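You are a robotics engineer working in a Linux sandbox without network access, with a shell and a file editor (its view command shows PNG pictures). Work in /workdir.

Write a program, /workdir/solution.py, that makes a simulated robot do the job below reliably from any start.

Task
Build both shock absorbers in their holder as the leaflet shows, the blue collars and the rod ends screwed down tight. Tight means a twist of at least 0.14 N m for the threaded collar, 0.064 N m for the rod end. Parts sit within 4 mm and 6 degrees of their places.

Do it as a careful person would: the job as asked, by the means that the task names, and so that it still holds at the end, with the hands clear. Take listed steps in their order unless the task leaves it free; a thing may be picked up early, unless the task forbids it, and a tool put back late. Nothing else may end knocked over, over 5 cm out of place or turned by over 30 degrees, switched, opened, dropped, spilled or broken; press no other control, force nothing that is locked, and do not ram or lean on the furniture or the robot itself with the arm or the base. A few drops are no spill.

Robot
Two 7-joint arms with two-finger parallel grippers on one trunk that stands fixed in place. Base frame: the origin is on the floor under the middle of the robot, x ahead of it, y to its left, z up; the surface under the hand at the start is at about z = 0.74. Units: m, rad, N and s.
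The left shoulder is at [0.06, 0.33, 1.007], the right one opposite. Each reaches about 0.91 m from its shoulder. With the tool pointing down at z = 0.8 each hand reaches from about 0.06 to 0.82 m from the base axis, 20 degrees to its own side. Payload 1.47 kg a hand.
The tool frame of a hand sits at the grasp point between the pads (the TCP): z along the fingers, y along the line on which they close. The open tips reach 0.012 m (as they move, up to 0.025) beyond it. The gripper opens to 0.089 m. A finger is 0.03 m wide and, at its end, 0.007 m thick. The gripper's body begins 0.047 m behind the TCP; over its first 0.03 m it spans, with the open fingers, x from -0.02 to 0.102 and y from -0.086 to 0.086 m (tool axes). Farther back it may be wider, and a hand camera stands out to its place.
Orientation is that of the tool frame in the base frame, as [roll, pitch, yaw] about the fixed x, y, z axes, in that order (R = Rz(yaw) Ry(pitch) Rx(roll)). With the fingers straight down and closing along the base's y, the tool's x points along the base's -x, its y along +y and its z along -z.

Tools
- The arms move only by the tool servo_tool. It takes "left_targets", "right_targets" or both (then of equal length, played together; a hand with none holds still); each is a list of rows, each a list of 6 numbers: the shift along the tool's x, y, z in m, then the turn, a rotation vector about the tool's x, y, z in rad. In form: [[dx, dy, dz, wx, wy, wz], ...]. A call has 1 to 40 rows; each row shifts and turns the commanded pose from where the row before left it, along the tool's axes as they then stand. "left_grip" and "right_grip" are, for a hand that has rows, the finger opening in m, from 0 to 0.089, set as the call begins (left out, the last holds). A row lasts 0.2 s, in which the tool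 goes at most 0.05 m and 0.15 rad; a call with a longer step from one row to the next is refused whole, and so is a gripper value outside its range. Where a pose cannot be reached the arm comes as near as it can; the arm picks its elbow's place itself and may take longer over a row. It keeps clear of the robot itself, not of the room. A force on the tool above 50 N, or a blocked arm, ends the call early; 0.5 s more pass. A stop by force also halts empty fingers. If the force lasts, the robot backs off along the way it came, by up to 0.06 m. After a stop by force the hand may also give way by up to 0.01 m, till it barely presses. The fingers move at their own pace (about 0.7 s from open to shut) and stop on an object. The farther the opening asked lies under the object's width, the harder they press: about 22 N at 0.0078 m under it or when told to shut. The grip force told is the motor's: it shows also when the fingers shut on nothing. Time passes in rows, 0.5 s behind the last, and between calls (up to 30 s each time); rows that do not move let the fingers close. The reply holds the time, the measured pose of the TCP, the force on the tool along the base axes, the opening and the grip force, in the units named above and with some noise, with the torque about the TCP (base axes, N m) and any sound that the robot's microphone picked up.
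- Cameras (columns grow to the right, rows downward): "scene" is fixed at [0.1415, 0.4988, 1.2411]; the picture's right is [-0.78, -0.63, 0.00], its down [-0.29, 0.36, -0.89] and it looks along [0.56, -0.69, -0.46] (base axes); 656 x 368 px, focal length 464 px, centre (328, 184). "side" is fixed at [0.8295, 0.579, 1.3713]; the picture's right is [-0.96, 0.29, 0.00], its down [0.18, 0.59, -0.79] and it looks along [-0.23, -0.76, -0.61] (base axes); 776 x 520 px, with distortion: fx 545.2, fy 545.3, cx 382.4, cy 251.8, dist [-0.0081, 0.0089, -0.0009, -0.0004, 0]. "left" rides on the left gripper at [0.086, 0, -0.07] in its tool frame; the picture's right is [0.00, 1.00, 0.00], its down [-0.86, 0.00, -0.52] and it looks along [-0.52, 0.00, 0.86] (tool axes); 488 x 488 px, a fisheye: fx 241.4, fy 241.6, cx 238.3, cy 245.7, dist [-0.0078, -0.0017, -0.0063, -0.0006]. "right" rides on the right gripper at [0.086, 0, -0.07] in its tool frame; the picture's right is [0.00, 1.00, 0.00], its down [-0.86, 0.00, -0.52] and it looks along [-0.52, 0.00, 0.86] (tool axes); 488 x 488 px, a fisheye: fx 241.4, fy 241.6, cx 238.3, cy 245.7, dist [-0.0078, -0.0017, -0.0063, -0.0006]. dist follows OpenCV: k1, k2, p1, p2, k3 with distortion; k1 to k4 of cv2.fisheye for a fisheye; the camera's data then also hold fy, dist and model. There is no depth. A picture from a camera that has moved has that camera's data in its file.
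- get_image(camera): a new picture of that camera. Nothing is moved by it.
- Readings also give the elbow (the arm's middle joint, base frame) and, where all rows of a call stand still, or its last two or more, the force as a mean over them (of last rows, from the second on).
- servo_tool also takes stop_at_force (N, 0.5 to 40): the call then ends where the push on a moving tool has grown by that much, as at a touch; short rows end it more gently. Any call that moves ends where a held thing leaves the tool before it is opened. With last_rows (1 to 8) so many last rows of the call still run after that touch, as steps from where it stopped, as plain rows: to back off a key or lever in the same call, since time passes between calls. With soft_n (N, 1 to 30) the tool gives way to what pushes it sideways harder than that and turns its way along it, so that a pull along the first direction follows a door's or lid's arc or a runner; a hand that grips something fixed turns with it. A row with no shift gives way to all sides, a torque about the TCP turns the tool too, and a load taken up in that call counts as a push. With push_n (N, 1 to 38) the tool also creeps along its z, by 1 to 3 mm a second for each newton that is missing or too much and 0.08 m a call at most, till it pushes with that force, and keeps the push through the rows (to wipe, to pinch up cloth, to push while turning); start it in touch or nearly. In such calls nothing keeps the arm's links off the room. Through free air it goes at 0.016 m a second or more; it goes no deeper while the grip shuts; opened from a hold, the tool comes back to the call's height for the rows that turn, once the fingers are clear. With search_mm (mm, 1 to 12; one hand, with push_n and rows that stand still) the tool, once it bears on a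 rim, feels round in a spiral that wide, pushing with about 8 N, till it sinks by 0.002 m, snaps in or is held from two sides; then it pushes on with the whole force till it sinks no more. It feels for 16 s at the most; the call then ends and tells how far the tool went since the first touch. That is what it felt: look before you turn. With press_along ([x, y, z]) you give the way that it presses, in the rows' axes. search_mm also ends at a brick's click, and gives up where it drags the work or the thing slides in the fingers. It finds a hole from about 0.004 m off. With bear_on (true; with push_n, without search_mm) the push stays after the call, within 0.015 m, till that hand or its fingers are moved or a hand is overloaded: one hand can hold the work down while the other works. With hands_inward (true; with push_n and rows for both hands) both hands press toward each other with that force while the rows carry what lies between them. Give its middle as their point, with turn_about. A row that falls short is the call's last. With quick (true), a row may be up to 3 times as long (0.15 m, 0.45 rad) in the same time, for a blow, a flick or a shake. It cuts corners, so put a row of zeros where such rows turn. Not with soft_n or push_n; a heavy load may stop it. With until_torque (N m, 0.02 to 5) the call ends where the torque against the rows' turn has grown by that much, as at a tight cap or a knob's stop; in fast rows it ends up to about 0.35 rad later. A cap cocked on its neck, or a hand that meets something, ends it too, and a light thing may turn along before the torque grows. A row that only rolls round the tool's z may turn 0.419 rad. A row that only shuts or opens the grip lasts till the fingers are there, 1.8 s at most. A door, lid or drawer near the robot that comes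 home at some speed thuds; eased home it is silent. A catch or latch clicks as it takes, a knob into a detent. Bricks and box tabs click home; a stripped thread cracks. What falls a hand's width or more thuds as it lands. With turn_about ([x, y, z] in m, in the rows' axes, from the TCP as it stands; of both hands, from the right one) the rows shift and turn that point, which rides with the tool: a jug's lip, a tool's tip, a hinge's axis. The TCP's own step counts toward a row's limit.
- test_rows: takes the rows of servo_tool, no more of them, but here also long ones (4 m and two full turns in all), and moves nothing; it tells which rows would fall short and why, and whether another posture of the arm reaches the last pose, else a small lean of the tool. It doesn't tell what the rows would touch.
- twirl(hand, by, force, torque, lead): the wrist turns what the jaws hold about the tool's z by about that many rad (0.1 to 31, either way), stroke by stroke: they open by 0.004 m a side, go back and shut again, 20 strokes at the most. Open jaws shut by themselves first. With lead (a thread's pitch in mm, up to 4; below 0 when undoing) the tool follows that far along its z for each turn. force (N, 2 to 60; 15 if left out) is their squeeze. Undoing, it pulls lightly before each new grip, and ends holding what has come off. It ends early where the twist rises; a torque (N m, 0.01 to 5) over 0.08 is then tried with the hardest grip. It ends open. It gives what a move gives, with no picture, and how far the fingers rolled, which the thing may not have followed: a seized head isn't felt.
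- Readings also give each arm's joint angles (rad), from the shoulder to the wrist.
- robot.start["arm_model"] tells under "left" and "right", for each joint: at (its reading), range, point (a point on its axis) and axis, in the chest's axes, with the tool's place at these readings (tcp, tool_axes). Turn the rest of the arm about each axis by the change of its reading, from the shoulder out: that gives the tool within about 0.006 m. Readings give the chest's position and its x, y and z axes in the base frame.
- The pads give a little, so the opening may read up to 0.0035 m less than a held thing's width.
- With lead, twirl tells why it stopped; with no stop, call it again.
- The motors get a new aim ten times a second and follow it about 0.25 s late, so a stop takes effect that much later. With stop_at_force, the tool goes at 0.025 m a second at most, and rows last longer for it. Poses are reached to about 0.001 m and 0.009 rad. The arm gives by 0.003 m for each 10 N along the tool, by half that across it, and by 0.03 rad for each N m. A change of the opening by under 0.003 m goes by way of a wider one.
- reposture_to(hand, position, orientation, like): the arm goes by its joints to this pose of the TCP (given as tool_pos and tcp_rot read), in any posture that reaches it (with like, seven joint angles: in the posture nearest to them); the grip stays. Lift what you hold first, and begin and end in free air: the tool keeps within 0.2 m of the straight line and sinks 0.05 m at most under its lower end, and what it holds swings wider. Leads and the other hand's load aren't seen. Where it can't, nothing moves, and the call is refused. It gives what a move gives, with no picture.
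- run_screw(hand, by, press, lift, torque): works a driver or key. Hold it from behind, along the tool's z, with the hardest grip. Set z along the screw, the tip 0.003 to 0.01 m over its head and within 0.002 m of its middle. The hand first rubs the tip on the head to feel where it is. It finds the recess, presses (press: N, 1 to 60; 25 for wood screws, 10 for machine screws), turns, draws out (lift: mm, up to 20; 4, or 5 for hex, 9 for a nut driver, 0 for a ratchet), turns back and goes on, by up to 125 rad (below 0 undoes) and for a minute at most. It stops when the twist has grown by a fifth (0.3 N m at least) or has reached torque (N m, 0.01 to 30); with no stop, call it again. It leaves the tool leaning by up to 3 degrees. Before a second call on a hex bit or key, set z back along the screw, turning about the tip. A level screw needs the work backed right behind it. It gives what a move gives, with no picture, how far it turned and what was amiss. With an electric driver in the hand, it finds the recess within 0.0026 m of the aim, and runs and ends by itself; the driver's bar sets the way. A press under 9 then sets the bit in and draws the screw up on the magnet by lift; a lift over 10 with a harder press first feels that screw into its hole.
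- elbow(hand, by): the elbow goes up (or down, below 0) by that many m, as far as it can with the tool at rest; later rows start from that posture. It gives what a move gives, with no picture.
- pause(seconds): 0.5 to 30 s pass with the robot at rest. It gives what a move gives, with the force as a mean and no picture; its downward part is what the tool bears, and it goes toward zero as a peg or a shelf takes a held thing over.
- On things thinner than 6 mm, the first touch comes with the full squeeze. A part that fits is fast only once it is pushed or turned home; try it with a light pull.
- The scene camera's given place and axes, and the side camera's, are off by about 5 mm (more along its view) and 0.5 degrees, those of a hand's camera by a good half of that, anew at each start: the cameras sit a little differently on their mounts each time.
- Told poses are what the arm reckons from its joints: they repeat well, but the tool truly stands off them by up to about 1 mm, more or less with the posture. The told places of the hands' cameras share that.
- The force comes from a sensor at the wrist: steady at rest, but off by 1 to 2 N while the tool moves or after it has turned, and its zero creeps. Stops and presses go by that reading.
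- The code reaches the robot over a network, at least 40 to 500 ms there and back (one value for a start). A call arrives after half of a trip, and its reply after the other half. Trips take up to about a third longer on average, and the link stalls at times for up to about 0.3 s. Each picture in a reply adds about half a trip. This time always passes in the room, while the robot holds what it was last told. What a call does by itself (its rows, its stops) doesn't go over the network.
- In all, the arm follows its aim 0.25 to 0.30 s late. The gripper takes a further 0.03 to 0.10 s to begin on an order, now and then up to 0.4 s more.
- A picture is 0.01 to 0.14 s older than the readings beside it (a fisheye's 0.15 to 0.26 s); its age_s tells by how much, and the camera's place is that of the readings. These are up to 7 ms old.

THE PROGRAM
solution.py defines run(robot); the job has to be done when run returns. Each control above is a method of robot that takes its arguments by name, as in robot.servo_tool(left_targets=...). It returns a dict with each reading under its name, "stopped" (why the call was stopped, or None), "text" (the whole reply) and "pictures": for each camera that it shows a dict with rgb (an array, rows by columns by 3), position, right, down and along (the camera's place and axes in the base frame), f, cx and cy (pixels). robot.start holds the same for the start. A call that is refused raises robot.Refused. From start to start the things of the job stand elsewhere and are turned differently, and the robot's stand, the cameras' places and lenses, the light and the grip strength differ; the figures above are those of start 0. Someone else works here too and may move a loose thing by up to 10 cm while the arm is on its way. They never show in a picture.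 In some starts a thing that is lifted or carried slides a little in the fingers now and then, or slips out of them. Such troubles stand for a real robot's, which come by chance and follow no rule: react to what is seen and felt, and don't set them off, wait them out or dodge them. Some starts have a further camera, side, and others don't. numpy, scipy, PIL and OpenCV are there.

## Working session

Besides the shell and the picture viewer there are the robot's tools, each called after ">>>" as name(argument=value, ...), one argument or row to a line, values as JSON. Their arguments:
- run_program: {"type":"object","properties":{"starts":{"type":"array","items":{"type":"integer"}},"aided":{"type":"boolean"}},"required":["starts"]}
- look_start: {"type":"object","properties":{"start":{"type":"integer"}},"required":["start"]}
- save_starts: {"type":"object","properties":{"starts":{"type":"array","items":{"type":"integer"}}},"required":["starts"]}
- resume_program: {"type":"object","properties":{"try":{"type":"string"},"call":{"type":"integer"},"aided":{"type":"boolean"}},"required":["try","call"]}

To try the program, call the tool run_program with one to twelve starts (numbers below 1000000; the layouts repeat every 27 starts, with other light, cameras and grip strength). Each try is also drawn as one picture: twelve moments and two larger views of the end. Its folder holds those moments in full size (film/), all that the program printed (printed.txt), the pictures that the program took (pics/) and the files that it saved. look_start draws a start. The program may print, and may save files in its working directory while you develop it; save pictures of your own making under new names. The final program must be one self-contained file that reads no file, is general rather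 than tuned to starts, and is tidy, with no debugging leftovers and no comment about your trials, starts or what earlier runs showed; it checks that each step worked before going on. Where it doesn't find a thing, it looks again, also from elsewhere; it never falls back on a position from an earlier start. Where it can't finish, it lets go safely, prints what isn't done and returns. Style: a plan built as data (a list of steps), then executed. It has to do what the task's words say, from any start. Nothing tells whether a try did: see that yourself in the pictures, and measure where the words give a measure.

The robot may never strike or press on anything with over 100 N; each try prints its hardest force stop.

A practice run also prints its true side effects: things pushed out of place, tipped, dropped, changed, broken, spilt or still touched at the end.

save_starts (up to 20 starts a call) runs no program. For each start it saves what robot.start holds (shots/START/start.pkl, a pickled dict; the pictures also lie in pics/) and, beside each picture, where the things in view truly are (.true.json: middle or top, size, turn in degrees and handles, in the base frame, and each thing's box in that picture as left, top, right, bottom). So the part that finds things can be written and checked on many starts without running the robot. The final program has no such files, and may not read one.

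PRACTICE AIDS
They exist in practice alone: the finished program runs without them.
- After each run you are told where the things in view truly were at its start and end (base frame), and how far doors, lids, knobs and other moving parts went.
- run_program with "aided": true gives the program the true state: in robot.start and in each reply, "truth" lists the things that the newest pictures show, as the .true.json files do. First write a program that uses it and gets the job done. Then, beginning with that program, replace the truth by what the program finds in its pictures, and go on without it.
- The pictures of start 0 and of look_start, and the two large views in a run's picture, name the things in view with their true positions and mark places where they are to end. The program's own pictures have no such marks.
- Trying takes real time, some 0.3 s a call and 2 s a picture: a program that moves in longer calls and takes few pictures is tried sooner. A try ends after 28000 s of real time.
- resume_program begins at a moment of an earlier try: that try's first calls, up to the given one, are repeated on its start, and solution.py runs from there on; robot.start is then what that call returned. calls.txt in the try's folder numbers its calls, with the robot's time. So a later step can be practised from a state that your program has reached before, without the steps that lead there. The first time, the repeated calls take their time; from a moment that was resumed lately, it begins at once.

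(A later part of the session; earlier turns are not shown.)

```bash
cd /workdir; cat src/f_bench.py
```

```text
# ---------------------------------------------------------------- what stands where

KINDS = (BODY, SPRING, COLLAR, SPACER, BUMP, CUP, ROD_END)
ALL_ROUND = np.arange(-180, 180, 5) * DEG
WALL_Y, OTHER_KIT_Y = -0.44, 0.39
JAW_PLAY = 13 * MM
GOOD_MERIT = 2.8


@dataclass(eq=False)
class Shock:
    """A socket of the holder, the parts in place there, the arm that came last and where it saw the rod."""
    foot: np.ndarray
    parts: list = field(default_factory=list)
    fitter: Arm = None
    rod: np.ndarray = None

    def at(self, height, yaw=0.0):
        return frame(self.foot + height * Z, turn(yaw * Z))


def posts_of(drums, pose):
    """Upright cylinders (x, y, top, radius) that cover the drums."""
    posts = []
    for drum in drums:
        place = pose @ drum.place
        slant = np.hypot(*place[:2, 2])
        heights = np.linspace(drum.foot, drum.top, 2 + int(slant * (drum.top - drum.foot) / 8))
        posts += [[*(point + slant * drum.radius * MM * Z), drum.radius * MM]
                  for point in apply(place, heights[:, None] * MM * Z)]
    return posts


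def footprint(posts, margin):
    """The cells of the table that lie under the posts or within a margin of them."""
    mask = np.zeros(CELLS.shape[:2], np.uint8)
    for *point, radius in posts:
        cv2.circle(mask, np.int32(np.rint((point - CELLS[0, 0])[1::-1] / CELL)), round((radius + margin) / CELL), 1, -1)
    return mask > 0


def grasp(kind, azimuth, lean):
    """The tool's pose on a part, with the lowest corners of the pads just past its axis."""
    ahead = min(15 * MM, 1.2 * MM / np.tan(lean + 1e-6) + 3 * MM * (kind.height > 0.05))
    axes = attitude(azimuth, lean)
    return frame(kind.grip_at * Z - ahead * level(azimuth) - axes @ [-0.015, 0, tip_reach(kind.width)], axes)


def cap_grasp(lean):
    """The tool's pose on the cap of a lying body, short of its rest."""
    axes = attitude(0.0, lean)
    corner = np.array([25, 0, -9.5 + 6 * np.sin(lean)]) * MM
    return inverse(lying(0, 0)) @ frame(corner - axes @ [0.015, 0, tip_reach(2 * CAP.radius * MM)], axes)


def end_over_end(kind):
    return frame(kind.height * Z, turn(np.pi * X))


def side_grasps(thing):
    """The grasps on a part that lies on its side, leaning so far that it can be stood up."""
    kind, grasps = thing.kind, []
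    for lean in np.array([53, 60]) * DEG:
        axes = attitude(heading(-thing.lie[2]), lean)
        under_axis = min(kind.width / 2 - 1.5 * MM, 0.027 * np.cos(lean)) / np.cos(lean)
        along = max(kind.grip_at, min(MM + (0.03 - under_axis) * np.sin(lean), kind.height - 8 * MM))
        grasps.append(frame(along * Z - axes @ [0.015 - under_axis, 0, tip_reach(kind.width)], axes))
    return grasps + [end_over_end(kind) @ one for one in grasps if kind not in (CUP, ROD_END)]


def top_grasps(thing):
    """The grasps on a part that lies on its side, in which it can only be laid down elsewhere."""
    prone = replace(thing.kind, grip_at=max(MM, thing.kind.width / 2 - 9 * MM))
    return [inverse(thing.unpropped) @ grasp(prone, azimuth, lean * DEG)
            for azimuth in (0, np.pi) for lean in (0, 20, 40)]


def end_grasps(thing):
    """Like top_grasps, but from end to end."""
    prone = replace(thing.kind, width=thing.kind.height, grip_at=2 * MM)
    return [inverse(thing.unpropped) @ frame(aside * thing.kind.width * Y) @ grasp(prone, azimuth * DEG, lean * DEG)
            for azimuth in (90, -90) for lean, aside in ((0, -0.3), (0, 0.3), (20, 0), (40, 0), (55, 0))]


def working_grasps(thing):
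    """The grasps in which a part can go on from the table to its shock."""
    kind = thing.as_gripped
    if kind is BODY:
        return [cap_grasp(lean * DEG) for lean in (0, 8, 16, 30)]
    if kind is ROD_END:
        return [grasp(kind, azimuth * DEG, 0.0) for azimuth in (90, -90) if thing.upright]
    return [grasp(kind, azimuth, 40 * DEG) for azimuth in ALL_ROUND if thing.upright]


def carrying_grasps(thing):
    """The grasps in which an upright part can be moved about on the table."""
    grasps = [grasp(thing.as_gripped, azimuth, lean * DEG) for lean in (0, 20, 40, 52) for azimuth in ALL_ROUND]
    if thing.kind is ROD_END:
        grasps += [shifted(one, 0.019 * Z) for one in grasps[:len(ALL_ROUND)]]
    return grasps


def corner_grasps(thing, edge_height):
    """Grasps from all sides with the pads' lower edges at a height over a part's middle, so that they stop short."""
    kind, grasps = thing.as_gripped if thing.upright else replace(thing.kind, grip_at=MM), []
    for azimuth, (lean, roll) in product(ALL_ROUND[::3], DEG * np.array([(18, 0), (27, 0), (45, 0), (28, 180)])):
        back = (edge_height - MM) / np.tan(lean) * level(azimuth)
        grasps.append(inverse(thing.lie) @ shifted(grasp(kind, azimuth, lean), -back) @ frame(rotation=turn(roll * Z)))
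    return grasps


CORNER_GRASPS = [partial(corner_grasps, edge_height=height * MM) for height in (1, 4, 7, 9, 11)]


def jaw_opening(kind, grasps=working_grasps):
    across = 0.0 if grasps is end_grasps else max(2 * drum.radius * MM for drum in kind.drums)
    along = kind.height if grasps in (end_grasps, *CORNER_GRASPS) else 0.0
    return min(JAW_PLAY + np.hypot(across, along), FULL_OPENING)


class Bench:
    """The work place: the holder, the loose parts and whatever else the hands must keep off."""

    def __init__(self, holder, leaflet, leaflet_half=LEAFLET_HALF):
        self.holder, self.leaflet, self.leaflet_half = holder, leaflet, leaflet_half
        self.shocks = {hand: Shock(np.r_[apply(holder, side * SOCKET_OFFSET * Y)[:2], TABLE])
                       for hand, side in zip(HANDS, (1, -1))}
        self.things = []
        self.clutter = []
        self.plates = [(holder, PLATE)]
        self.x, self.y, _ = np.moveaxis(apply(inverse(holder), CELLS), 2, 0)

    def loose(self, kind):
        return [thing for thing in self.things if thing.kind is kind]

    def off_leaflet(self, points, margin=0.0):
        """How far points lie before the leaflet, or beside it by more than a margin."""
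        local = apply(inverse(self.leaflet), points)
        return np.maximum(local @ np.cross(LEAFLET_SLOPE, Y), np.abs(local[..., 1]) - self.leaflet_half - margin)

    def ground(self, point):
        """The place under a point: on the table, on the holder's plate or on that of a rest."""
        heights = [size[2] for pose, size in self.plates if (np.abs(apply(inverse(pose), point)) < size / 2)[:2].all()]
        return np.array([*point[:2], TABLE + max(heights, default=0)])

    def ledges(self, ground):
        """Posts for those plates that rise above the ground."""
        return [[*point, 5 * MM] for pose, size in self.plates if TABLE + size[2] > ground + MM
                for point in apply(pose, box_points([*np.outer(size[:2] / 2 - 5 * MM, (-1, 1)), size[[2, 2]]], 0.01))]

    def may_lean(self, thing):
        """Whether a part has strayed so near to something that it may not be level."""
        posts = np.vstack([self.posts([thing]), *self.ledges(TABLE)])
        return thing.strayed and (apart(posts.T, thing.middle) - posts[:, 3]).min() < thing.kind.width / 2 + 2 * MM

    def posts(self, without=(), finished=False):
        """Cylinders that cover everything on the table, now or with both shocks finished."""
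        posts = list(self.clutter)
        for thing in self.things:
            posts += posts_of(thing.kind.drums, thing.pose) if thing not in without else []
        for shock in self.shocks.values():
            posts += posts_of([SOCKET], shock.at(0))
            for kind in KINDS if finished else shock.parts:
                posts += posts_of(kind.drums, shock.at(kind.seat))
        return np.array(posts)

    def posts_around(self, shock):
        posts = self.posts()
        return posts[apart(posts.T, shock.foot) > MM]

    def find(self, views, layers, kind, count, anywhere):
        """Notes the best parts of a kind that the views show where nothing else is known to be.

        How a bump stop rests shows only in a close look.
        """
        zone = (self.y > WALL_Y) & (np.abs(self.x) < 0.35) & ~footprint(self.posts(), 3 * MM)
        zone &= (self.off_leaflet(CELLS, 0.01) > 0) & (self.y < OTHER_KIT_Y + 0.06 * anywhere)
        found, wanted, toppled = [], len(self.things) + count, anywhere and kind is not BUMP
        for spot in map(self.ground, likely_spots(layers[kind.tone] * zone, kind, 3 * count)):
            clear = [view for view in views if self.off_leaflet(np.linspace(spot, view.eye)).min() > 0]
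            found.append(identify(clear, kind, spot) if toppled else locate(clear, kind, kind.lies[0], spot))
        built_in = [shock.foot for shock in self.shocks.values() if kind in shock.parts]
        for thing in sorted(found, key=lambda thing: -thing.score):
            known = [other.middle for other in self.loose(kind)] + built_in
            new = all(apart(thing.middle, place) > 0.9 * kind.width for place in known)
            if new and len(self.things) < wanted and convinces(views, thing):
                self.things.append(replace(thing, strayed=anywhere))

    def note_clutter(self, layers):
        """Notes the bodies' rests, and all that stands out from the table and is not a part."""
        odd = np.max([layer for tone, layer in layers.items() if tone != "plate"], 0) > 0.6
        odd &= (np.abs(self.x) > PLATE[0] / 2 + 0.01) | (np.abs(self.y) > PLATE[1] / 2 + 0.01)
        odd &= (self.y > WALL_Y + 0.02) & (self.off_leaflet(CELLS, 0.04) > 0)
        blobs, _ = ndimage.label(ndimage.binary_opening(odd, iterations=2))
        odd = (blobs > 0) & ~np.isin(blobs, blobs[footprint(self.posts(), 0)])
        self.clutter = [[*(cell + 0.02 * Z), 4 * MM] for cell in CELLS[::3, ::3][odd[::3, ::3]]]
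        for body in self.loose(BODY):
            rest = body.pose @ inverse(ON_REST)
            self.plates.append((rest, REST))
            self.clutter += [[*point, 3.5 * MM] for point in apply(rest, MM * np.array(REST_POSTS))]

    def room(self, arm, joints, opening, posts):
        """The least gap between an arm with its hand and the posts, the leaflet or the wall."""
        pose, points, axes = arm.chain.forward(joints)
        spine = [points[3] - ELBOW_BULGE * axes[3], points[4] - WRIST_BULGE * axes[5],
                 points[5] + WRIST_BULGE * axes[5], points[6], apply(pose, -0.2 * Z)]
        links = np.linspace(spine[:-1], spine[1:], 5).reshape(-1, 3)
        gaps = []
        for balls, radius in ((apply(pose, hand_points(round(opening / MM))), 0.0), (links, LINK_RADIUS)):
            off_wall = apply(inverse(self.holder), balls)[:, 1] - WALL_Y - 0.006
            near = posts[cdist(posts[:, :2], balls[::-9, :2]).min(1) < posts[:, 3] + 0.05 + 2 * radius]
            low = balls[balls[:, 2] < near[:, 2].max(initial=0) + radius + 0.03]
            off_posts = np.maximum(cdist(low[:, :2], near[:, :2]) - near[:, 3], low[:, 2:] - near[:, 2])
            gaps.append(min(off_posts.min(initial=1), off_wall.min(), self.off_leaflet(balls, MM).min()) - radius)
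        return min(gaps)

    def merit(self, arm, pose, opening, posts):
        """How well an arm can come down to a pose and work there; 0 if it can't."""
        low = arm.chain.posture(pose) if lowest(pose, opening) > TABLE - 2 * MM else None
        high = None if low is None else arm.chain.posture(at_least(pose, 0.185))
        room = 0 if high is None else min(self.room(arm, low, opening, posts), self.room(arm, high, opening, posts[:0]))
        if room < 1.5 * MM or arm.side * pose[1, 3] < -0.25:
            return 0.0
        return 2 * min(room / 0.012, 1) ** 0.5 + min(low[5], high[5], 0.6) + 0.5 * min(high[3], 1.4)

    def best_pose(self, arms, poses, opening, posts):
        """The arm and the pose with the most merit, or None. Of many poses, every third is tried first."""
        best = [0.0]
        for some in (poses[::3], poses[1::3] + poses[2::3]) if len(poses) > 9 else [poses]:
            options = [(self.merit(arm, pose, opening, posts), arm, pose) for arm in arms for pose in some]
            best = max([best, *options], key=first)
            if best[0] > GOOD_MERIT:
                break
        return best[1:] or None

    def best_grip(self, arms, thing, grasps=working_grasps, finished=False, without=()):
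        posts = np.vstack([self.posts([thing, *without], finished), *self.ledges(self.ground(thing.middle)[2])])
        poses = [thing.pose @ one for one in grasps(thing)]
        return self.best_pose(arms, poses, jaw_opening(thing.kind, grasps), posts)

    def crowds_holder(self, thing):
        """Whether a part stands where the hands have to work on the shocks."""
        reach = {SPRING: 0.13, ROD_END: 0.06}.get(thing.kind, 0.0)
        return any(apart(thing.middle, shock.foot) < reach for shock in self.shocks.values())

    def free_spots(self, held, near):
        """Open places for a held part on the table before the holder, the roomy and near ones first."""
        spots = apply(self.holder, list(product(np.arange(-0.26, -0.07, 0.02), np.arange(-0.28, 0.29, 0.02), [0])))
        spots[:, 2], kind = TABLE, held.kind
        posts = np.vstack([self.posts(), [*near[:2], TABLE, 0.01],
                           *[[*pose[:3, 3], REST[0] / 2] for pose, _ in self.plates],
                           *[[*thing.pose[:3, 3], kind.height] for thing in self.things if not thing.upright]])
        room = (cdist(spots[:, :2], posts[:, :2]) - posts[:, 3] - 0.3 * (posts[:, 2] - TABLE)).min(1)
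        order = np.argsort(0.03 * apart(spots.T, near) - np.minimum(room, 0.045 + 0.5 * kind.height))
        roomy = spots[order][room[order] > (0.022 if held.lie is UPRIGHT else 0.01 + kind.height / 2)]
        return [spot for spot in roomy if not self.crowds_holder(Thing(kind, frame(spot)))]
```

```bash
cd /workdir; cat src/g_job.py
```

```text
# ---------------------------------------------------------------- getting about and looking

SURVEY = [(-0.17, 0.22, 0.18, -70, 20), (0.0, 0.25, 0.18, 40, 25), (0.10, 0.22, 0.19, 0, 28),
          (0.05, 0.08, 0.16, -30, 25), (-0.03, 0.04, 0.13, -110, 20), (-0.08, 0.03, 0.13, 50, 15),
          (-0.15, 0.06, 0.16, -80, 38), (-0.19, 0.15, 0.19, 100, 20)]
FIRST_LOOKS = [(0.52, 0.15), (0.60, 0.05), (0.60, 0.28)]


class Worker:
    """Moves the hands about the bench, keeps track of the parts and picks them up."""

    def __init__(self, robot):
        link = Link(robot)
        self.arms = [Arm(link, hand) for hand in HANDS]
        self.bench = None
        self.rounds = 0

    def other(self, arm):
        return self.arms[arm is self.arms[0]]

    def route(self, arm, joints, goal, width):
        """The least heights from which and to which an arm can swing on its way to the goal, or None."""
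        chain, bench = arm.chain, self.bench
        hang = arm.held.kind.grip_at + 5 * MM if arm.held else 0.0
        posts = np.vstack([bench.posts(), [0, 0, TABLE, 2]]) + [0, 0, hang + 0.012, 0.012]
        heights = hang + np.array([0.06, 0.09, 0.12, 0.15, 0.19, 0.23, 0.28])
        rises = {height: chain.track(joints, [at_least(chain.forward(joints)[0], height)]) for height in heights}
        ends = {height: chain.posture(at_least(goal, height)) for height in heights}
        gap = min(0.0, bench.room(arm, joints, width, posts[:0]) - 4 * MM)
        for up, down in sorted(product(heights, heights), key=np.linalg.norm):
            descent = ends[down] is not None and rises[up] and chain.track(ends[down], [goal])
            if descent and all(bench.room(arm, one[-1], width, posts[:0]) > gap for one in (rises[up], descent)):
                if all(bench.room(arm, one, width, posts) > gap for one in chain.sweep(rises[up][-1], ends[down])):
                    return up, down
        return None

    def travel(self, arm, goal, opening=None):
        """Goes up, swings across and comes down to the goal; if need be, by way of the arm's perch."""
        width = max(arm.opening, opening or 0)
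        for stop in (goal, arm.perch, goal):
            heights = self.route(arm, arm.joints, stop, width)
            if heights:
                arm.rise(heights[0])
                arm.swing(at_least(stop, heights[1]))
            if heights and stop is goal:
                if opening is not None or arm.aim[2, 3] > goal[2, 3] + 2 * MM:
                    arm.move(goal, grip=opening)
                return
        raise Trouble(f"the {arm.hand} hand has no clear way")

    def park(self, arm):
        if not arm.parked:
            self.travel(arm, arm.parking)

    def visit(self, arm, goal, opening=None):
        self.park(self.other(arm))
        self.travel(arm, goal, opening)

    def tour(self, arm):
        """Takes views in which a hand overlooks its half of the bench and the holder; in each round from elsewhere."""
        posts, views = self.bench.posts(finished=self.rounds > 0), []
        origin = shifted(self.bench.holder, 0.025 * SEARCH_PATTERN[self.rounds % 7])
        for x, y, height, azimuth, lean in SURVEY:
            for rise in (0.0, 0.04, 0.08):
                pose = origin @ frame([x, y * arm.side, height + rise], attitude(azimuth * arm.side * DEG, lean * DEG))
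                joints = arm.chain.posture(pose)
                if joints is not None and self.bench.room(arm, joints, arm.opening, posts) > 0.015:
                    self.visit(arm, pose, 0.0 if arm.opening > 0.01 and not arm.held else None)
                    views.append(arm.look())
                    break
        return views

    def find_holder(self):
        """Parks the arms by way of their perches, which draws the elbows in, and looks for the holder."""
        for arm in self.arms:
            arm.swing(arm.perch)
            arm.swing(arm.parking)
            arm.grip(0.0)
        for (x, y), arm in product(FIRST_LOOKS, self.arms[::-1]):
            arm.swing(frame([x, y * arm.side, 1.01], attitude(0.0, 25 * DEG)))
            holder = find_holder(arm.look())
            if holder is not None:
                return holder
            arm.swing(arm.parking)
        raise Trouble("the holder was not found")

    def survey(self):
        """Finds the holder, the leaflet, the parts and the clutter, and calibrates the hand cameras.

        Until the leaflet is found, it is taken to be nearer and wider than it is.
        """
        holder = self.find_holder()
        self.bench = Bench(holder, holder @ frame(0.135 * X), LEAFLET_HALF + 0.1)
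        seen = {arm: self.tour(arm) for arm in self.arms[::-1]}
        views = sum(seen.values(), [])
        holder = calibrate(seen, holder)
        self.bench = Bench(holder, find_leaflet(views, holder))
        layers = top_view(views, 0.01)
        for kind in KINDS:
            self.bench.find(views, layers, kind, 2, anywhere=False)
        self.bench.note_clutter(layers)

    def missing(self):
        """The kinds of which a part is neither on the table, nor in a hand, nor built in."""
        known = [thing.kind for thing in self.bench.things + [arm.held for arm in self.arms if arm.held]]
        known += [kind for shock in self.bench.shocks.values() for kind in shock.parts]
        return [kind for kind in KINDS if known.count(kind) < 2]

    def search(self):
        """Looks for missing parts with the hand that worked last, then with the other one."""
        views = []
        for arm in sorted(self.arms, key=lambda arm: arm.parked):
            if self.missing():
                self.rounds += 1
                views += self.tour(arm)
                layers = top_view(views, 0.01)
                for kind in self.missing():
                    self.bench.find(views, layers, kind, 1, anywhere=True)

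    def lose(self, thing, why):
        """Forgets where a part is, so that it will be searched for."""
        self.bench.things.remove(thing)
        raise Trouble(f"the {thing.kind.name} {why}")

    def sight(self, arm, thing):
        """Looks at a part anew. Returns whether it is where it was thought to be."""
        kind, before, inverted, views = thing.kind, thing.pose, thing.inverted, [arm.look()]
        spot = thing.footing[:3, 3]
        if kind is BUMP and thing.strayed and thing.upright:
            seen = identify(views, kind, spot)
            if seen.score > SURE and not seen.upright:
                thing.pose, thing.lie = seen.pose, seen.lie
                raise Trouble(f"the {kind.name} lies on its side")
        if thing.round_from_above:
            doubt = freedom([4 * MM * X, 4 * MM * Y])
            share, pose = fit(views, drums_outline(kind.face), before, doubt)
            if kind is CUP and thing.strayed:
                under_share, under_pose = fit(views, drums_outline(CUP_UNDERSIDE), before, doubt)
                thing.inverted = under_share > max(0.55, 0.85 * share)
                share, pose = (1.0, under_pose) if thing.inverted else (share, pose)
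            if share > 0.6:
                thing.pose = pose
                return apart(pose[:3, 3], before[:3, 3]) < 5 * MM and thing.inverted == inverted
        seen = locate(views, kind, thing.lie, spot)
        unmoved = apart(seen.middle, thing.middle) < 5 * MM
        toppled = not thing.upright and kind is not BODY
        if seen.score < 0.85 * SURE or toppled and apart(seen.middle, thing.middle) > 8 * MM:
            self.lose(thing, "is no longer where it was")
        if toppled:
            return True
        if kind is ROD_END and thing.strayed and identify(views, kind, spot).score > seen.score + 0.07:
            self.lose(thing, "has fallen over")
        spin = rotvec(seen.pose[:3, :3] @ before[:3, :3].T)[2]
        spin = spin if kind is BODY else 0.0 if thing.round_from_above else wrapped(spin, np.pi) / 2
        thing.pose = shifted(swung(before, thing.middle, spin * Z), seen.middle - thing.middle)
        return unmoved and abs(spin) < 20 * DEG

    def reach_for(self, thing, arms, grasps):
        """Brings open fingers round a part, after a close look. Returns the arm and by how much it stopped short."""
        opening = jaw_opening(thing.kind, grasps)
        for _ in range(4):
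            choice = self.bench.best_grip(arms, thing, grasps)
            if choice is None:
                raise Trouble(f"there is no room to grip the {thing.kind.name}")
            arm, pose = choice
            hold = inverse(thing.pose) @ pose
            top = max(post[2] for post in posts_of(thing.kind.drums, thing.pose))
            depth = top - lowest(pose, opening)
            self.visit(arm, shifted(pose, (depth + 0.022) * Z), opening)
            if self.sight(arm, thing):
                pose = thing.pose @ hold
                arm.move(shifted(pose, (depth + 0.008) * Z))
                arm.glide(pose, stride=4 * MM, stop_at_force=4)
                return arm, arm.pose[2, 3] - pose[2, 3]
        return self.lose(thing, "does not keep still")

    def pick(self, thing, arms, grasps):
        """Picks a part up from the table. Returns the arm that holds it."""
        kind = thing.kind
        arm, short = self.reach_for(thing, arms, grasps)
        if short > 5.5 * MM:
            if thing.round_from_above:
                tips = apply(arm.pose, [[0, side * (arm.opening / 2 + 4 * MM), 0.02] for side in (1, -1)])
                self.bench.clutter += [[*tip, 3 * MM] for tip in tips]
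            self.lose(thing, "has something beside it that stops the fingers")
        arm.grip(0.0)
        least, most = kind.spans(inverse(arm.pose) @ thing.pose)
        if not least < arm.opening < most:
            arm.grip(jaw_opening(kind, grasps))
            self.lose(thing, "was missed by the fingers")
        self.bench.things.remove(thing)
        arm.held = replace(thing, pose=inverse(arm.pose) @ thing.pose, lie=thing.unpropped)
        arm.held.pose[1, 3] -= arm.held.middle[1]
        if grasps is side_grasps and arm.held.pose[2, 2] > 0:
            arm.held.pose = arm.held.pose @ end_over_end(kind)
        if grasps is side_grasps:
            arm.held.lie = UPRIGHT
        if grasps is working_grasps and short > kind.height / 4:
            raise Trouble(f"the fingers hold the {kind.name} too high up")
        return arm

    def put(self, arm, pose):
        """Lowers the held part toward a pose of the tool until it rests, and lets go."""
        self.visit(arm, shifted(pose, 0.025 * Z))
        arm.feel(-0.031 * Z, 3, stride=2 * MM)
        arm.release()

    def set_down(self, arm, takers=None):
        """Puts the held part on a free spot from which it can go on. Returns it."""
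        bench, held, kind = self.bench, arm.held, arm.held.kind
        takers = takers or self.fitters(kind, *bench.shocks.values())
        grasps = working_grasps if held.lie is UPRIGHT or kind is BODY else side_grasps
        hold = shifted(held.lie, -apply(held.lie, kind.height / 2 * Z)[0] * X) @ inverse(held.pose)
        hold = shifted(hold, -min(lowest(hold, arm.opening), 0.0) * Z)
        for yaws, spot in product([ALL_ROUND, *np.split(ALL_ROUND, 8)], bench.free_spots(held, arm.pose[:3, 3])[:40]):
            poses = [frame(spot, turn(yaw * Z)) @ hold for yaw in yaws]
            choice = bench.best_pose([arm], poses, min(arm.opening + JAW_PLAY, FULL_OPENING), bench.posts())
            thing = choice and replace(held, pose=choice[1] @ held.pose)
            if thing and bench.best_grip(takers, thing, grasps, finished=True):
                self.put(*choice)
                bench.things.append(thing)
                return thing
        raise Trouble(f"there is no free spot for the {kind.name}")

    def lay_back(self, arm):
        """Lays a body that is held by its cap on the rest at that arm's side, where it will be searched for."""
        rest = max((pose for pose, size in self.bench.plates if size is REST), key=lambda pose: arm.side * pose[1, 3])
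        self.put(arm, rest @ ON_REST @ inverse(arm.held.pose))

    def fitters(self, kind, *shocks):
        """The arms that reach all these shocks with a part."""
        hold = working_grasps(Thing(kind, UPRIGHT))[0]

        def reaches(arm, shock):
            lows = [shock.at(kind.seat, yaw) @ hold for yaw in ALL_ROUND[::3]]
            return any(all(arm.chain.posture(pose) is not None for pose in (low, at_least(low, 0.22))) for low in lows)
        return [arm for arm in self.arms if all(reaches(arm, shock) for shock in shocks)]

    def way_to_move(self, thing, without=()):
        """The best sort of grasp for carrying for which there is room round a part, or None."""
        sorts = [carrying_grasps] if thing.upright else [side_grasps, top_grasps, end_grasps]
        for sort in sorts if thing.kind is not BODY else ():
            if self.bench.best_grip(self.arms, thing, sort, without=without):
                return sort
        return None

    def move_into_the_open(self, thing):
        return self.set_down(self.pick(thing, self.arms, self.way_to_move(thing)))

    def nearest(self, kind, shock):
        """The loose part of a kind that lies farthest to the shock's side."""
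        self.search()
        if not self.bench.loose(kind):
            raise Trouble(f"no {kind.name} was found")
        return max(self.bench.loose(kind), key=lambda thing: thing.middle @ (shock.foot - self.bench.holder[:3, 3]))

    def blocker(self, thing, free):
        """The nearest that can be moved of the fewest neighbours without which a part is free, or None."""
        def distance(one):
            return apart(one.middle, thing.pose[:3, 3])

        around = {one for one in self.bench.things if one is not thing and distance(one) < 0.16}
        if not free(without=around):
            return None
        for one in sorted(around, key=distance, reverse=True):
            if free(without=around - {one}):
                around.remove(one)
        return next(filter(self.way_to_move, sorted(around, key=distance)), None)

    def pull_out(self, thing, takers):
        """Moves a part into the open by whatever grip there is. It may turn in the fingers, so it is searched for."""
        for grasps in (working_grasps, top_grasps) if thing.kind is BODY else CORNER_GRASPS:
            if self.bench.best_grip(self.arms, thing, grasps):
                self.lose(self.set_down(self.pick(thing, self.arms, grasps), takers), "had to be pulled into the open")
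        blocker = self.blocker(thing, partial(self.bench.best_grip, self.arms, thing, grasps))
        if blocker is None:
            self.lose(thing, "lies where there is no room to grip it")
        self.move_into_the_open(blocker)

    def free_up(self, thing, arms):
        """Moves a part, or those that shut it in, until it can be gripped for its shock. Returns the part."""
        def free(without):
            return self.bench.best_grip(arms, thing, without=without) or self.way_to_move(thing, without)

        for _ in range(5):
            ready = self.bench.best_grip(arms, thing)
            if (self.bench.may_lean(thing) or not ready) and self.way_to_move(thing):
                thing = self.move_into_the_open(thing)
            elif ready:
                break
            elif blocker := self.blocker(thing, free):
                self.move_into_the_open(blocker)
            else:
                self.pull_out(thing, arms)
        return thing

    def fetch(self, kind, shock, arms):
        """Picks up the part that lies on a shock's side. Returns the arm that holds it."""
        return self.pick(self.free_up(self.nearest(kind, shock), arms), arms, working_grasps)

    def awkward(self, thing):
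        """Whether a part crowds the holder or would be shut in by the shocks, and can be moved now."""
        bench = self.bench
        behind = bench.holder[0, 3] - 0.05 < thing.middle[0] and apart(thing.middle, bench.holder[:3, 3]) < 0.25
        shut_in = behind and not bench.best_grip(self.fitters(thing.kind, *bench.shocks.values()), thing, finished=True)
        return (shut_in or bench.crowds_holder(thing)) and self.way_to_move(thing)

    def make_room(self):
        self.search()
        for thing in 2 * self.bench.things:
            if thing.kind is not BODY and thing in self.bench.things and self.awkward(thing):
                self.move_into_the_open(thing)

    def recover(self):
        """Lifts the hands clear after a mishap and puts a held part back on the table."""
        for arm in self.arms:
            if not arm.held and arm.reading("finger_force") > 5:
                arm.release()
            if arm.pose[2, 3] < TABLE + 0.19:
                arm.glide(at_least(arm.aim, 0.2), stride=0.01)
        for arm in self.arms:
            if arm.held and arm.held.kind is not BODY:
                self.set_down(arm)
            elif arm.held and arm.opening > (CAP.radius + TUBE.radius) * MM:
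                self.lay_back(arm)

    def clear_hands(self):
        """Lowers whatever is still held until it rests, lets go and takes the hands away."""
        for arm in self.arms:
            if arm.held:
                arm.feel((TABLE - arm.pose[2, 3]) * Z, 4, stride=4 * MM)
                arm.release()
        for arm in self.arms if self.bench else ():
            self.park(arm)
```

```bash
cd /workdir; cat src/h_build.py
```

```text
# ---------------------------------------------------------------- building

TUBE_GRASPS = {"left": grasp(BODY, 3 * DEG, 40 * DEG), "right": grasp(BODY, -30 * DEG, 40 * DEG)}
COLLAR_PITCH, COLLAR_TRAVEL, COLLAR_TWIST = 1.5 * MM, 4.3 * MM, 0.14
ROD_END_PITCH, ROD_END_TRAVEL, ROD_END_TWIST = 1.0 * MM, 6.0 * MM, 0.064


class Builder(Worker):
    """The steps of the leaflet."""

    def measure_hold(self, arm, view):
        """Corrects how the part is thought to sit in the fingers. Returns whether it was seen well."""
        kind, guess, across = arm.held.kind, view.tool @ arm.held.pose, view.tool[:3, 1]
        along = guess[:3, 2]
        ahead = np.cross(across, along)
        shifts, turns = [0.6 * MM * across, 2 * MM * ahead], []
        if kind in (BODY, SPRING):
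            turns.append((7 if arm.held.strayed and kind is BODY else 3) * DEG * across)
        if kind is BODY:
            shifts.append(1.5 * MM * along)
            turns += [1.5 * DEG * ahead, (13 if arm.held.strayed else 0.3) * DEG * along]
        pads = (inverse(arm.held.pose) @ [0, 0, 0.02, 1])[2] * along
        share, seen = fit([view], drums_outline(kind.face), guess, freedom(shifts, turns, about=pads))
        if share > 0.45:
            arm.held.pose = inverse(view.tool) @ seen
        return share > 0.45

    def meeting_place(self, giver, take):
        """A pose for the held part in the air, where both hands reach it from their own sides."""
        give, taker = inverse(giver.held.pose), self.other(giver)
        down, across = unit(take[:3, 2] + give[:3, 2]), unit(take[:3, 2] - give[:3, 2]) * giver.side
        for yaw, tilt, y in product((0, 15, -15), (20, 10, 30, 0), (0.04, -0.02)):
            meeting = frame([self.bench.holder[0, 3] - 0.17, y, TABLE + 0.18],
                            turn(yaw * DEG * Z) @ turn(tilt * DEG * Y) @ [np.cross(down, across), across, -down])
            if all(self.route(arm, arm.chain.posture(arm.perch), meeting @ hold, 0.05)
                   for arm, hold in ((giver, give), (taker, take), (taker, take @ frame(-0.08 * Z)))):
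                return meeting
        raise Trouble("the hands cannot meet")

    def hand_over(self, giver, take):
        """Passes a part to the other hand, which takes it in the given grasp."""
        taker, kind = self.other(giver), giver.held.kind
        for _ in range(3):
            meeting = self.meeting_place(giver, take)
            self.visit(giver, meeting @ inverse(giver.held.pose))
            self.measure_hold(giver, giver.look())
            if angle_between(meeting, giver.load) < 7 * DEG:
                break
        self.travel(taker, giver.load @ take @ frame(-0.08 * Z), 0.05)
        taker.move(giver.load @ take @ frame(-0.03 * Z))
        giver.check_hold()
        share, seen = fit([taker.look()], drums_outline(kind.face), giver.load,
                          freedom(2 * MM * giver.load[:3, :2].T, DEG * giver.load[:3, :2].T))
        part = seen if share > 0.4 and not giver.held.inverted else giver.load
        taker.move(part @ take @ frame(-0.026 * Z))
        taker.glide(part @ take, stride=5 * MM, stop_at_force=5)
        taker.grip(0.0)
        taken = kind.narrowest < taker.opening < kind.widest + MM
        keeper, leaver = (taker, giver) if taken else (giver, taker)
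        keeper.held = replace(giver.held, pose=inverse(keeper.pose) @ part)
        leaver.held = None
        leaver.grip(0.05)
        leaver.move(leaver.aim @ frame(-0.08 * Z))
        self.park(leaver)
        if not taken:
            raise Trouble(f"the other hand missed the {kind.name}")

    def turn_over(self, giver):
        """Passes a ring that is upside down to the other hand, which holds it from the right side."""
        kind, taker = giver.held.kind, self.other(giver)
        azimuth = heading(inverse(giver.held.pose @ end_over_end(kind))[:3, 0])
        self.hand_over(giver, end_over_end(kind) @ grasp(kind, azimuth + giver.side * 90 * DEG, 40 * DEG))
        taker.held = replace(taker.held, pose=taker.held.pose @ end_over_end(kind), inverted=False)
        raise Trouble(f"the {kind.name} was upside down")

    def stand_body(self, hand):
        """Stands a body in a socket, its eye in the slot.

        The nut shows how a body is turned only to a sixth of a turn,
        so one that did not go in is taken anew, turned by that much.
        """
        shock, yaw = self.bench.shocks[hand], heading(self.bench.holder[:3, 0])
        helper = self.arms[HANDS.index(hand)]
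        arm = self.other(helper)
        if arm.held:
            roll = 60 * DEG * arm.side if arm.held.strayed else 0.0
            arm.held = replace(arm.held, pose=arm.held.pose @ frame(rotation=turn(roll * Z)), strayed=True)
            self.hand_over(arm, cap_grasp(0.0))
        if not helper.held:
            self.fetch(BODY, shock, [helper])
        self.hand_over(helper, TUBE_GRASPS[arm.hand])
        self.visit(arm, shock.at(0.045, yaw) @ inverse(arm.held.pose))
        for twist in (0, 5, -5):
            self.measure_hold(arm, arm.look())
            arm.move(shock.at(0.03, yaw + twist * DEG) @ inverse(arm.held.pose), stride=5 * MM)
            for _ in islice(arm.nudges(shock.foot, 1.7 * MM), 7):
                touched = arm.feel(-0.032 * Z, 5, stride=2 * MM)
                if touched and arm.load[2, 3] < TABLE + BODY.seat + 8 * MM:
                    arm.feel(-0.008 * Z, 10, stride=MM)
                if touched and arm.load[2, 3] < TABLE + BODY.seat + 4.5 * MM:
                    return self.leave_in_place(arm, shock, BODY)
            arm.move(shifted(arm.aim, 0.025 * Z), stride=5 * MM)
        raise Trouble("the body did not go into its socket")

    def leave_in_place(self, arm, shock, kind):
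        shock.parts.append(kind)
        arm.release()
        arm.rise(0.18)

    def line_up(self, arm, shock, tool_pose):
        """Sees the rod's tip and the held part in one picture, and brings the part over the tip."""
        kind = arm.held.kind
        axes = (tool_pose @ arm.held.pose)[:3, :3]
        behind = -(kind.width / 2 + 0.01) * level(heading(tool_pose[:3, 0]))
        self.visit(arm, frame(shock.foot + behind + 0.153 * Z, axes) @ inverse(arm.held.pose))
        view = arm.look()
        if not self.measure_hold(arm, view) and not arm.held.regripped:
            arm.held.regripped = True
            raise Trouble(f"the {kind.name} sits badly in the fingers")
        share, body = fit([view], drums_outline([ROD_TIP]), shock.at(BODY.seat), freedom([1.5 * MM * X, 1.5 * MM * Y]))
        shock.fitter, shock.rod = arm, np.r_[body[:2, 3], TABLE] if share > 0.6 else shock.foot
        arm.move(*[frame(shock.rod + height * Z, axes) @ inverse(arm.held.pose) for height in (0.153, 0.145)])

    def lower(self, arm, height, stride):
        """Lowers the held part till it touches, or its foot is at a height. Returns the height that it got to."""
        arm.feel((TABLE + height - arm.load[2, 3]) * Z, 3, stride)
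        return arm.load[2, 3] - TABLE

    def centre_on_nut(self, arm, shock):
        """Lowers a ring round the rod and sees it and the nut side by side. Returns where the tube's axis is."""
        self.lower(arm, arm.held.kind.entry + 9 * MM, 5 * MM)
        view = arm.look()
        self.measure_hold(arm, view)
        guess = frame(shock.rod + BODY.seat * Z, self.bench.holder[:3, :3])
        share, body = fit([view], drums_outline([NUT_FACE]), guess, freedom([MM * X, MM * Y], [5 * DEG * Z]))
        return body[:3, 3] if share > 0.6 else shock.rod

    def guide_down(self, arm, shock):
        """Feels the held part on to the shock and lowers it to its seat."""
        kind = arm.held.kind
        for axis in arm.nudges(self.centre_on_nut(arm, shock) if kind.entry < 0.13 else shock.rod, 1.05 * MM):
            if self.lower(arm, kind.entry - 9 * MM, 1.3 * MM) < kind.entry - 7 * MM:
                break
        else:
            raise Trouble(f"the {kind.name} did not go on")
        for nudge in MM * SEARCH_PATTERN[1:]:
            if self.lower(arm, kind.seat - 6 * MM, 2.5 * MM) < kind.seat + 3 * MM:
                return
            arm.move(shifted(arm.aim, np.r_[(axis + nudge - arm.load[:3, 3])[:2], 2 * MM]))
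        raise Trouble(f"the {kind.name} did not go down")

    def fell_into_place(self, arm, kind, seated):
        """Feels whether a part that slipped on the shock has come to its seat, after a squeeze that may free it."""
        for height in (kind.entry - kind.seat - 2 * MM, 2 * MM):
            arm.grip(jaw_opening(kind))
            if arm.glide(shifted(seated, height * Z), stride=4 * MM, stop_at_force=4):
                return False
            arm.grip(kind.narrowest - 2 * MM)
        return arm.opening > kind.narrowest

    def slide_on(self, kind, hand):
        """Takes a part over the rod and down to its seat. A collar that is upside down slides past its thread."""
        shock = self.bench.shocks[hand]
        arm = self.fetch(kind, shock, self.fitters(kind, shock))
        if arm.held.inverted:
            self.turn_over(arm)
        poses = [shock.at(kind.seat, yaw) @ inverse(arm.held.pose) for yaw in ALL_ROUND]
        choice = self.bench.best_pose([arm], poses, jaw_opening(kind), self.bench.posts_around(shock))
        if choice is None:
            raise Trouble(f"there is no room to fit the {kind.name}")
        self.line_up(arm, shock, choice[1])
        try:
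            self.guide_down(arm, shock)
        except Trouble:
            if arm.held or not self.fell_into_place(arm, kind, choice[1]):
                raise
        if kind is COLLAR and arm.held and arm.held.strayed and arm.load[2, 3] < TABLE + kind.seat - 2.6 * MM:
            arm.held.inverted = True
            arm.move(at_least(arm.aim, 0.2), stride=5 * MM)
            self.turn_over(arm)
        self.leave_in_place(arm, shock, kind)

    def stroke_poses(self, shock):
        """The arm that can turn farthest round a collar, and its azimuths at the start and the end."""
        posts = self.bench.posts_around(shock)
        poses = [shock.at(COLLAR.seat) @ grasp(COLLAR, azimuth, 40 * DEG) for azimuth in ALL_ROUND]
        arcs = []
        for arm in self.arms:
            free = [self.bench.merit(arm, pose, jaw_opening(COLLAR), posts) > 1.9 for pose in poses]
            arcs += [(arm, *ALL_ROUND[run][[-1, 0]]) for run in ndimage.find_objects(ndimage.label(free)[0])]
        arcs = [arc for arc in arcs if arc[1] - arc[2] > 20 * DEG]
        if not arcs:
            raise Trouble("there is no room to turn the collar")
        return max(arcs, key=lambda arc: arc[1] - arc[2])

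    def tighten_collar(self, hand):
        """Turns the collar down stroke by stroke, until it stands against more than the twist asked for."""
        shock = self.bench.shocks[hand]
        arm, start, end = self.stroke_poses(shock)
        seat, sunk, snug, opening = shock.at(COLLAR.seat), 0.0, False, COLLAR.width + 7 * MM

        def pose(angle):
            depth = min(sunk + COLLAR_PITCH * angle / (2 * np.pi), COLLAR_TRAVEL - 0.7 * MM)
            return shifted(seat, -depth * Z) @ grasp(COLLAR, start - angle, 40 * DEG)

        def arc(begin, finish, step):
            return [pose(angle) for angle in np.linspace(begin, finish, int(abs(finish - begin) / step) + 2)[1:]]

        def twist():
            return arm.torque(shock.foot)[2]

        self.visit(arm, at_least(pose(0), 0.18), opening)
        arm.move(shifted(pose(0), 0.015 * Z))
        arm.glide(pose(0), stride=3 * MM, stop_at_force=5)
        for _ in range(int(6 * np.pi / (start - end)) + 14):
            free = arm.force
            arm.grip(COLLAR.width - 1.5 * MM)
            across = arm.aim[:3, 1]
            seat = shifted(seat, np.clip((arm.force - free) @ across, -3, 3) * 0.3 * MM * across)
            hardest = relaxed = twist()
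            if snug:
                for angle in np.arange(4, 25, 2.5) * DEG:
                    arm.glide(pose(angle), rest=2, grip=0.0)
                    hardest = max(hardest, twist())
                    if hardest - relaxed > 1.5 * COLLAR_TWIST:
                        break
            stopped = not snug and arm.glide(*arc(0, start - end, 0.1), grip=0.0, until_torque=1.2 * COLLAR_TWIST)
            span = arm.opening
            arm.grip(opening)
            if not -2 * MM < span - COLLAR.width < 3 * MM:
                raise Trouble("the fingers missed the collar")
            if hardest - (relaxed + twist()) / 2 > 1.25 * COLLAR_TWIST:
                arm.rise(0.18)
                return
            turned = wrapped(start - heading(arm.aim[:3, 0]))
            sunk, snug = sunk + COLLAR_PITCH * turned / (2 * np.pi), stopped and turned < 45 * DEG
            arm.move(*arc(turned, 0, 0.135))
        raise Trouble("the collar did not get tight")

    def holds_fast(self, arm):
        """Whether the held rod end resists being swayed to and fro."""
        middle, torques = arm.aim, []
        for side in (1, -1):
            arm.glide(middle @ frame(2 * MM * side * Y), stride=MM, rest=3)
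            torques.append(arm.torque(middle[:3, 3]))
        arm.glide(middle)
        return abs((torques[0] - torques[1]) @ middle[:3, 0]) > 0.08

    def start_rod_end(self, hand):
        """Sets a rod end on the rod and turns it until the thread has caught."""
        shock = self.bench.shocks[hand]
        arm = self.fetch(ROD_END, shock, self.fitters(ROD_END, shock))
        ahead = heading(shock.foot - arm.chain.shoulder)
        self.line_up(arm, shock, frame(shock.foot, attitude(ahead + 100 * DEG, 0.0)))
        for axis in arm.nudges(shock.rod, 1.2 * MM):
            if self.lower(arm, 0.132, 0.8 * MM) > 0.134:
                helix = [shifted(swung(arm.aim, axis, -angle * Z), -ROD_END_PITCH * angle / (2 * np.pi) * Z)
                         for angle in np.linspace(0, 220 * DEG, 29)]
                arm.move(*helix[1:])
                if self.holds_fast(arm):
                    shock.parts.append(ROD_END)
                    return arm.release()
                arm.move(*helix[::-1])
        raise Trouble("the rod end's thread did not catch")

    def tighten_rod_end(self, hand):
        """Twirls the rod end down turn by turn, until the twist is well over what is asked for."""
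        shock = self.bench.shocks[hand]
        if ROD_END not in shock.parts:
            self.start_rod_end(hand)
        arm, rises, tight = shock.fitter, 0, False
        place = shock.rod + (ROD_END.seat - ROD_END_TRAVEL / 2) * Z + grasp(ROD_END, 0.0, 0.0)[:3, 3]
        for turns in range(1, 11):
            arm.move(frame(place, attitude(heading(arm.aim[:3, 0]), 0.0)), stride=5 * MM)
            rises = rises + 1 if arm.twirl(2 * np.pi, ROD_END_PITCH, 1.5 * ROD_END_TWIST) else 0
            tight = rises >= (1 if turns * ROD_END_PITCH > 0.8 * ROD_END_TRAVEL else 2)
            if tight or arm.opening < ROD_END.width / 2:
                break
        if not tight:
            arm.grip(0.0)
            if arm.opening < ROD_END.width / 2:
                shock.parts.remove(ROD_END)
        arm.grip(jaw_opening(ROD_END))
        arm.rise(0.21)
        if not tight:
            raise Trouble("the rod end did not get tight")


# ---------------------------------------------------------------- the plan

@dataclass
class Step:
    title: str
    action: callable
    arguments: tuple = ()
    attempts: int = 12


def make_plan():
    plan = [Step("look over the bench", Builder.survey, attempts=3), Step("make room", Builder.make_room)]
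    plan += [Step(f"stand the {side} body", Builder.stand_body, (side,)) for side in HANDS[::-1]]
    for side in HANDS:
        plan += [Step(f"fit the {side} collar", Builder.slide_on, (COLLAR, side)),
                 Step(f"tighten the {side} collar", Builder.tighten_collar, (side,), attempts=3)]
    plan += [Step(f"fit the {side} {kind.name}", Builder.slide_on, (kind, side))
             for kind in (SPACER, BUMP, SPRING, CUP) for side in HANDS]
    for side in HANDS:
        plan += [Step(f"start the {side} rod end", Builder.start_rod_end, (side,)),
                 Step(f"tighten the {side} rod end", Builder.tighten_rod_end, (side,), attempts=3)]
    return plan + [Step("take the hands away", Builder.clear_hands)]


def carry_out(builder, step):
    """Tries a step until it works. Returns whether it did."""
    for attempt in range(step.attempts):
        try:
            if attempt:
                builder.recover()
            step.action(builder, *step.arguments)
            return True
        except (Trouble, ValueError) as trouble:
            print(f"{step.title}: {trouble}")
    return False


def run(robot):
    builder = Builder(robot)
    plan = make_plan()
    for index, step in enumerate(plan):
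        if not carry_out(builder, step):
            for last in (Step("put down what is held", Builder.recover, attempts=2), plan[-1]):
                carry_out(builder, last)
            print("Not done:", "; ".join(left.title for left in plan[index:]))
            return
    print("Both shock absorbers are built.")
```

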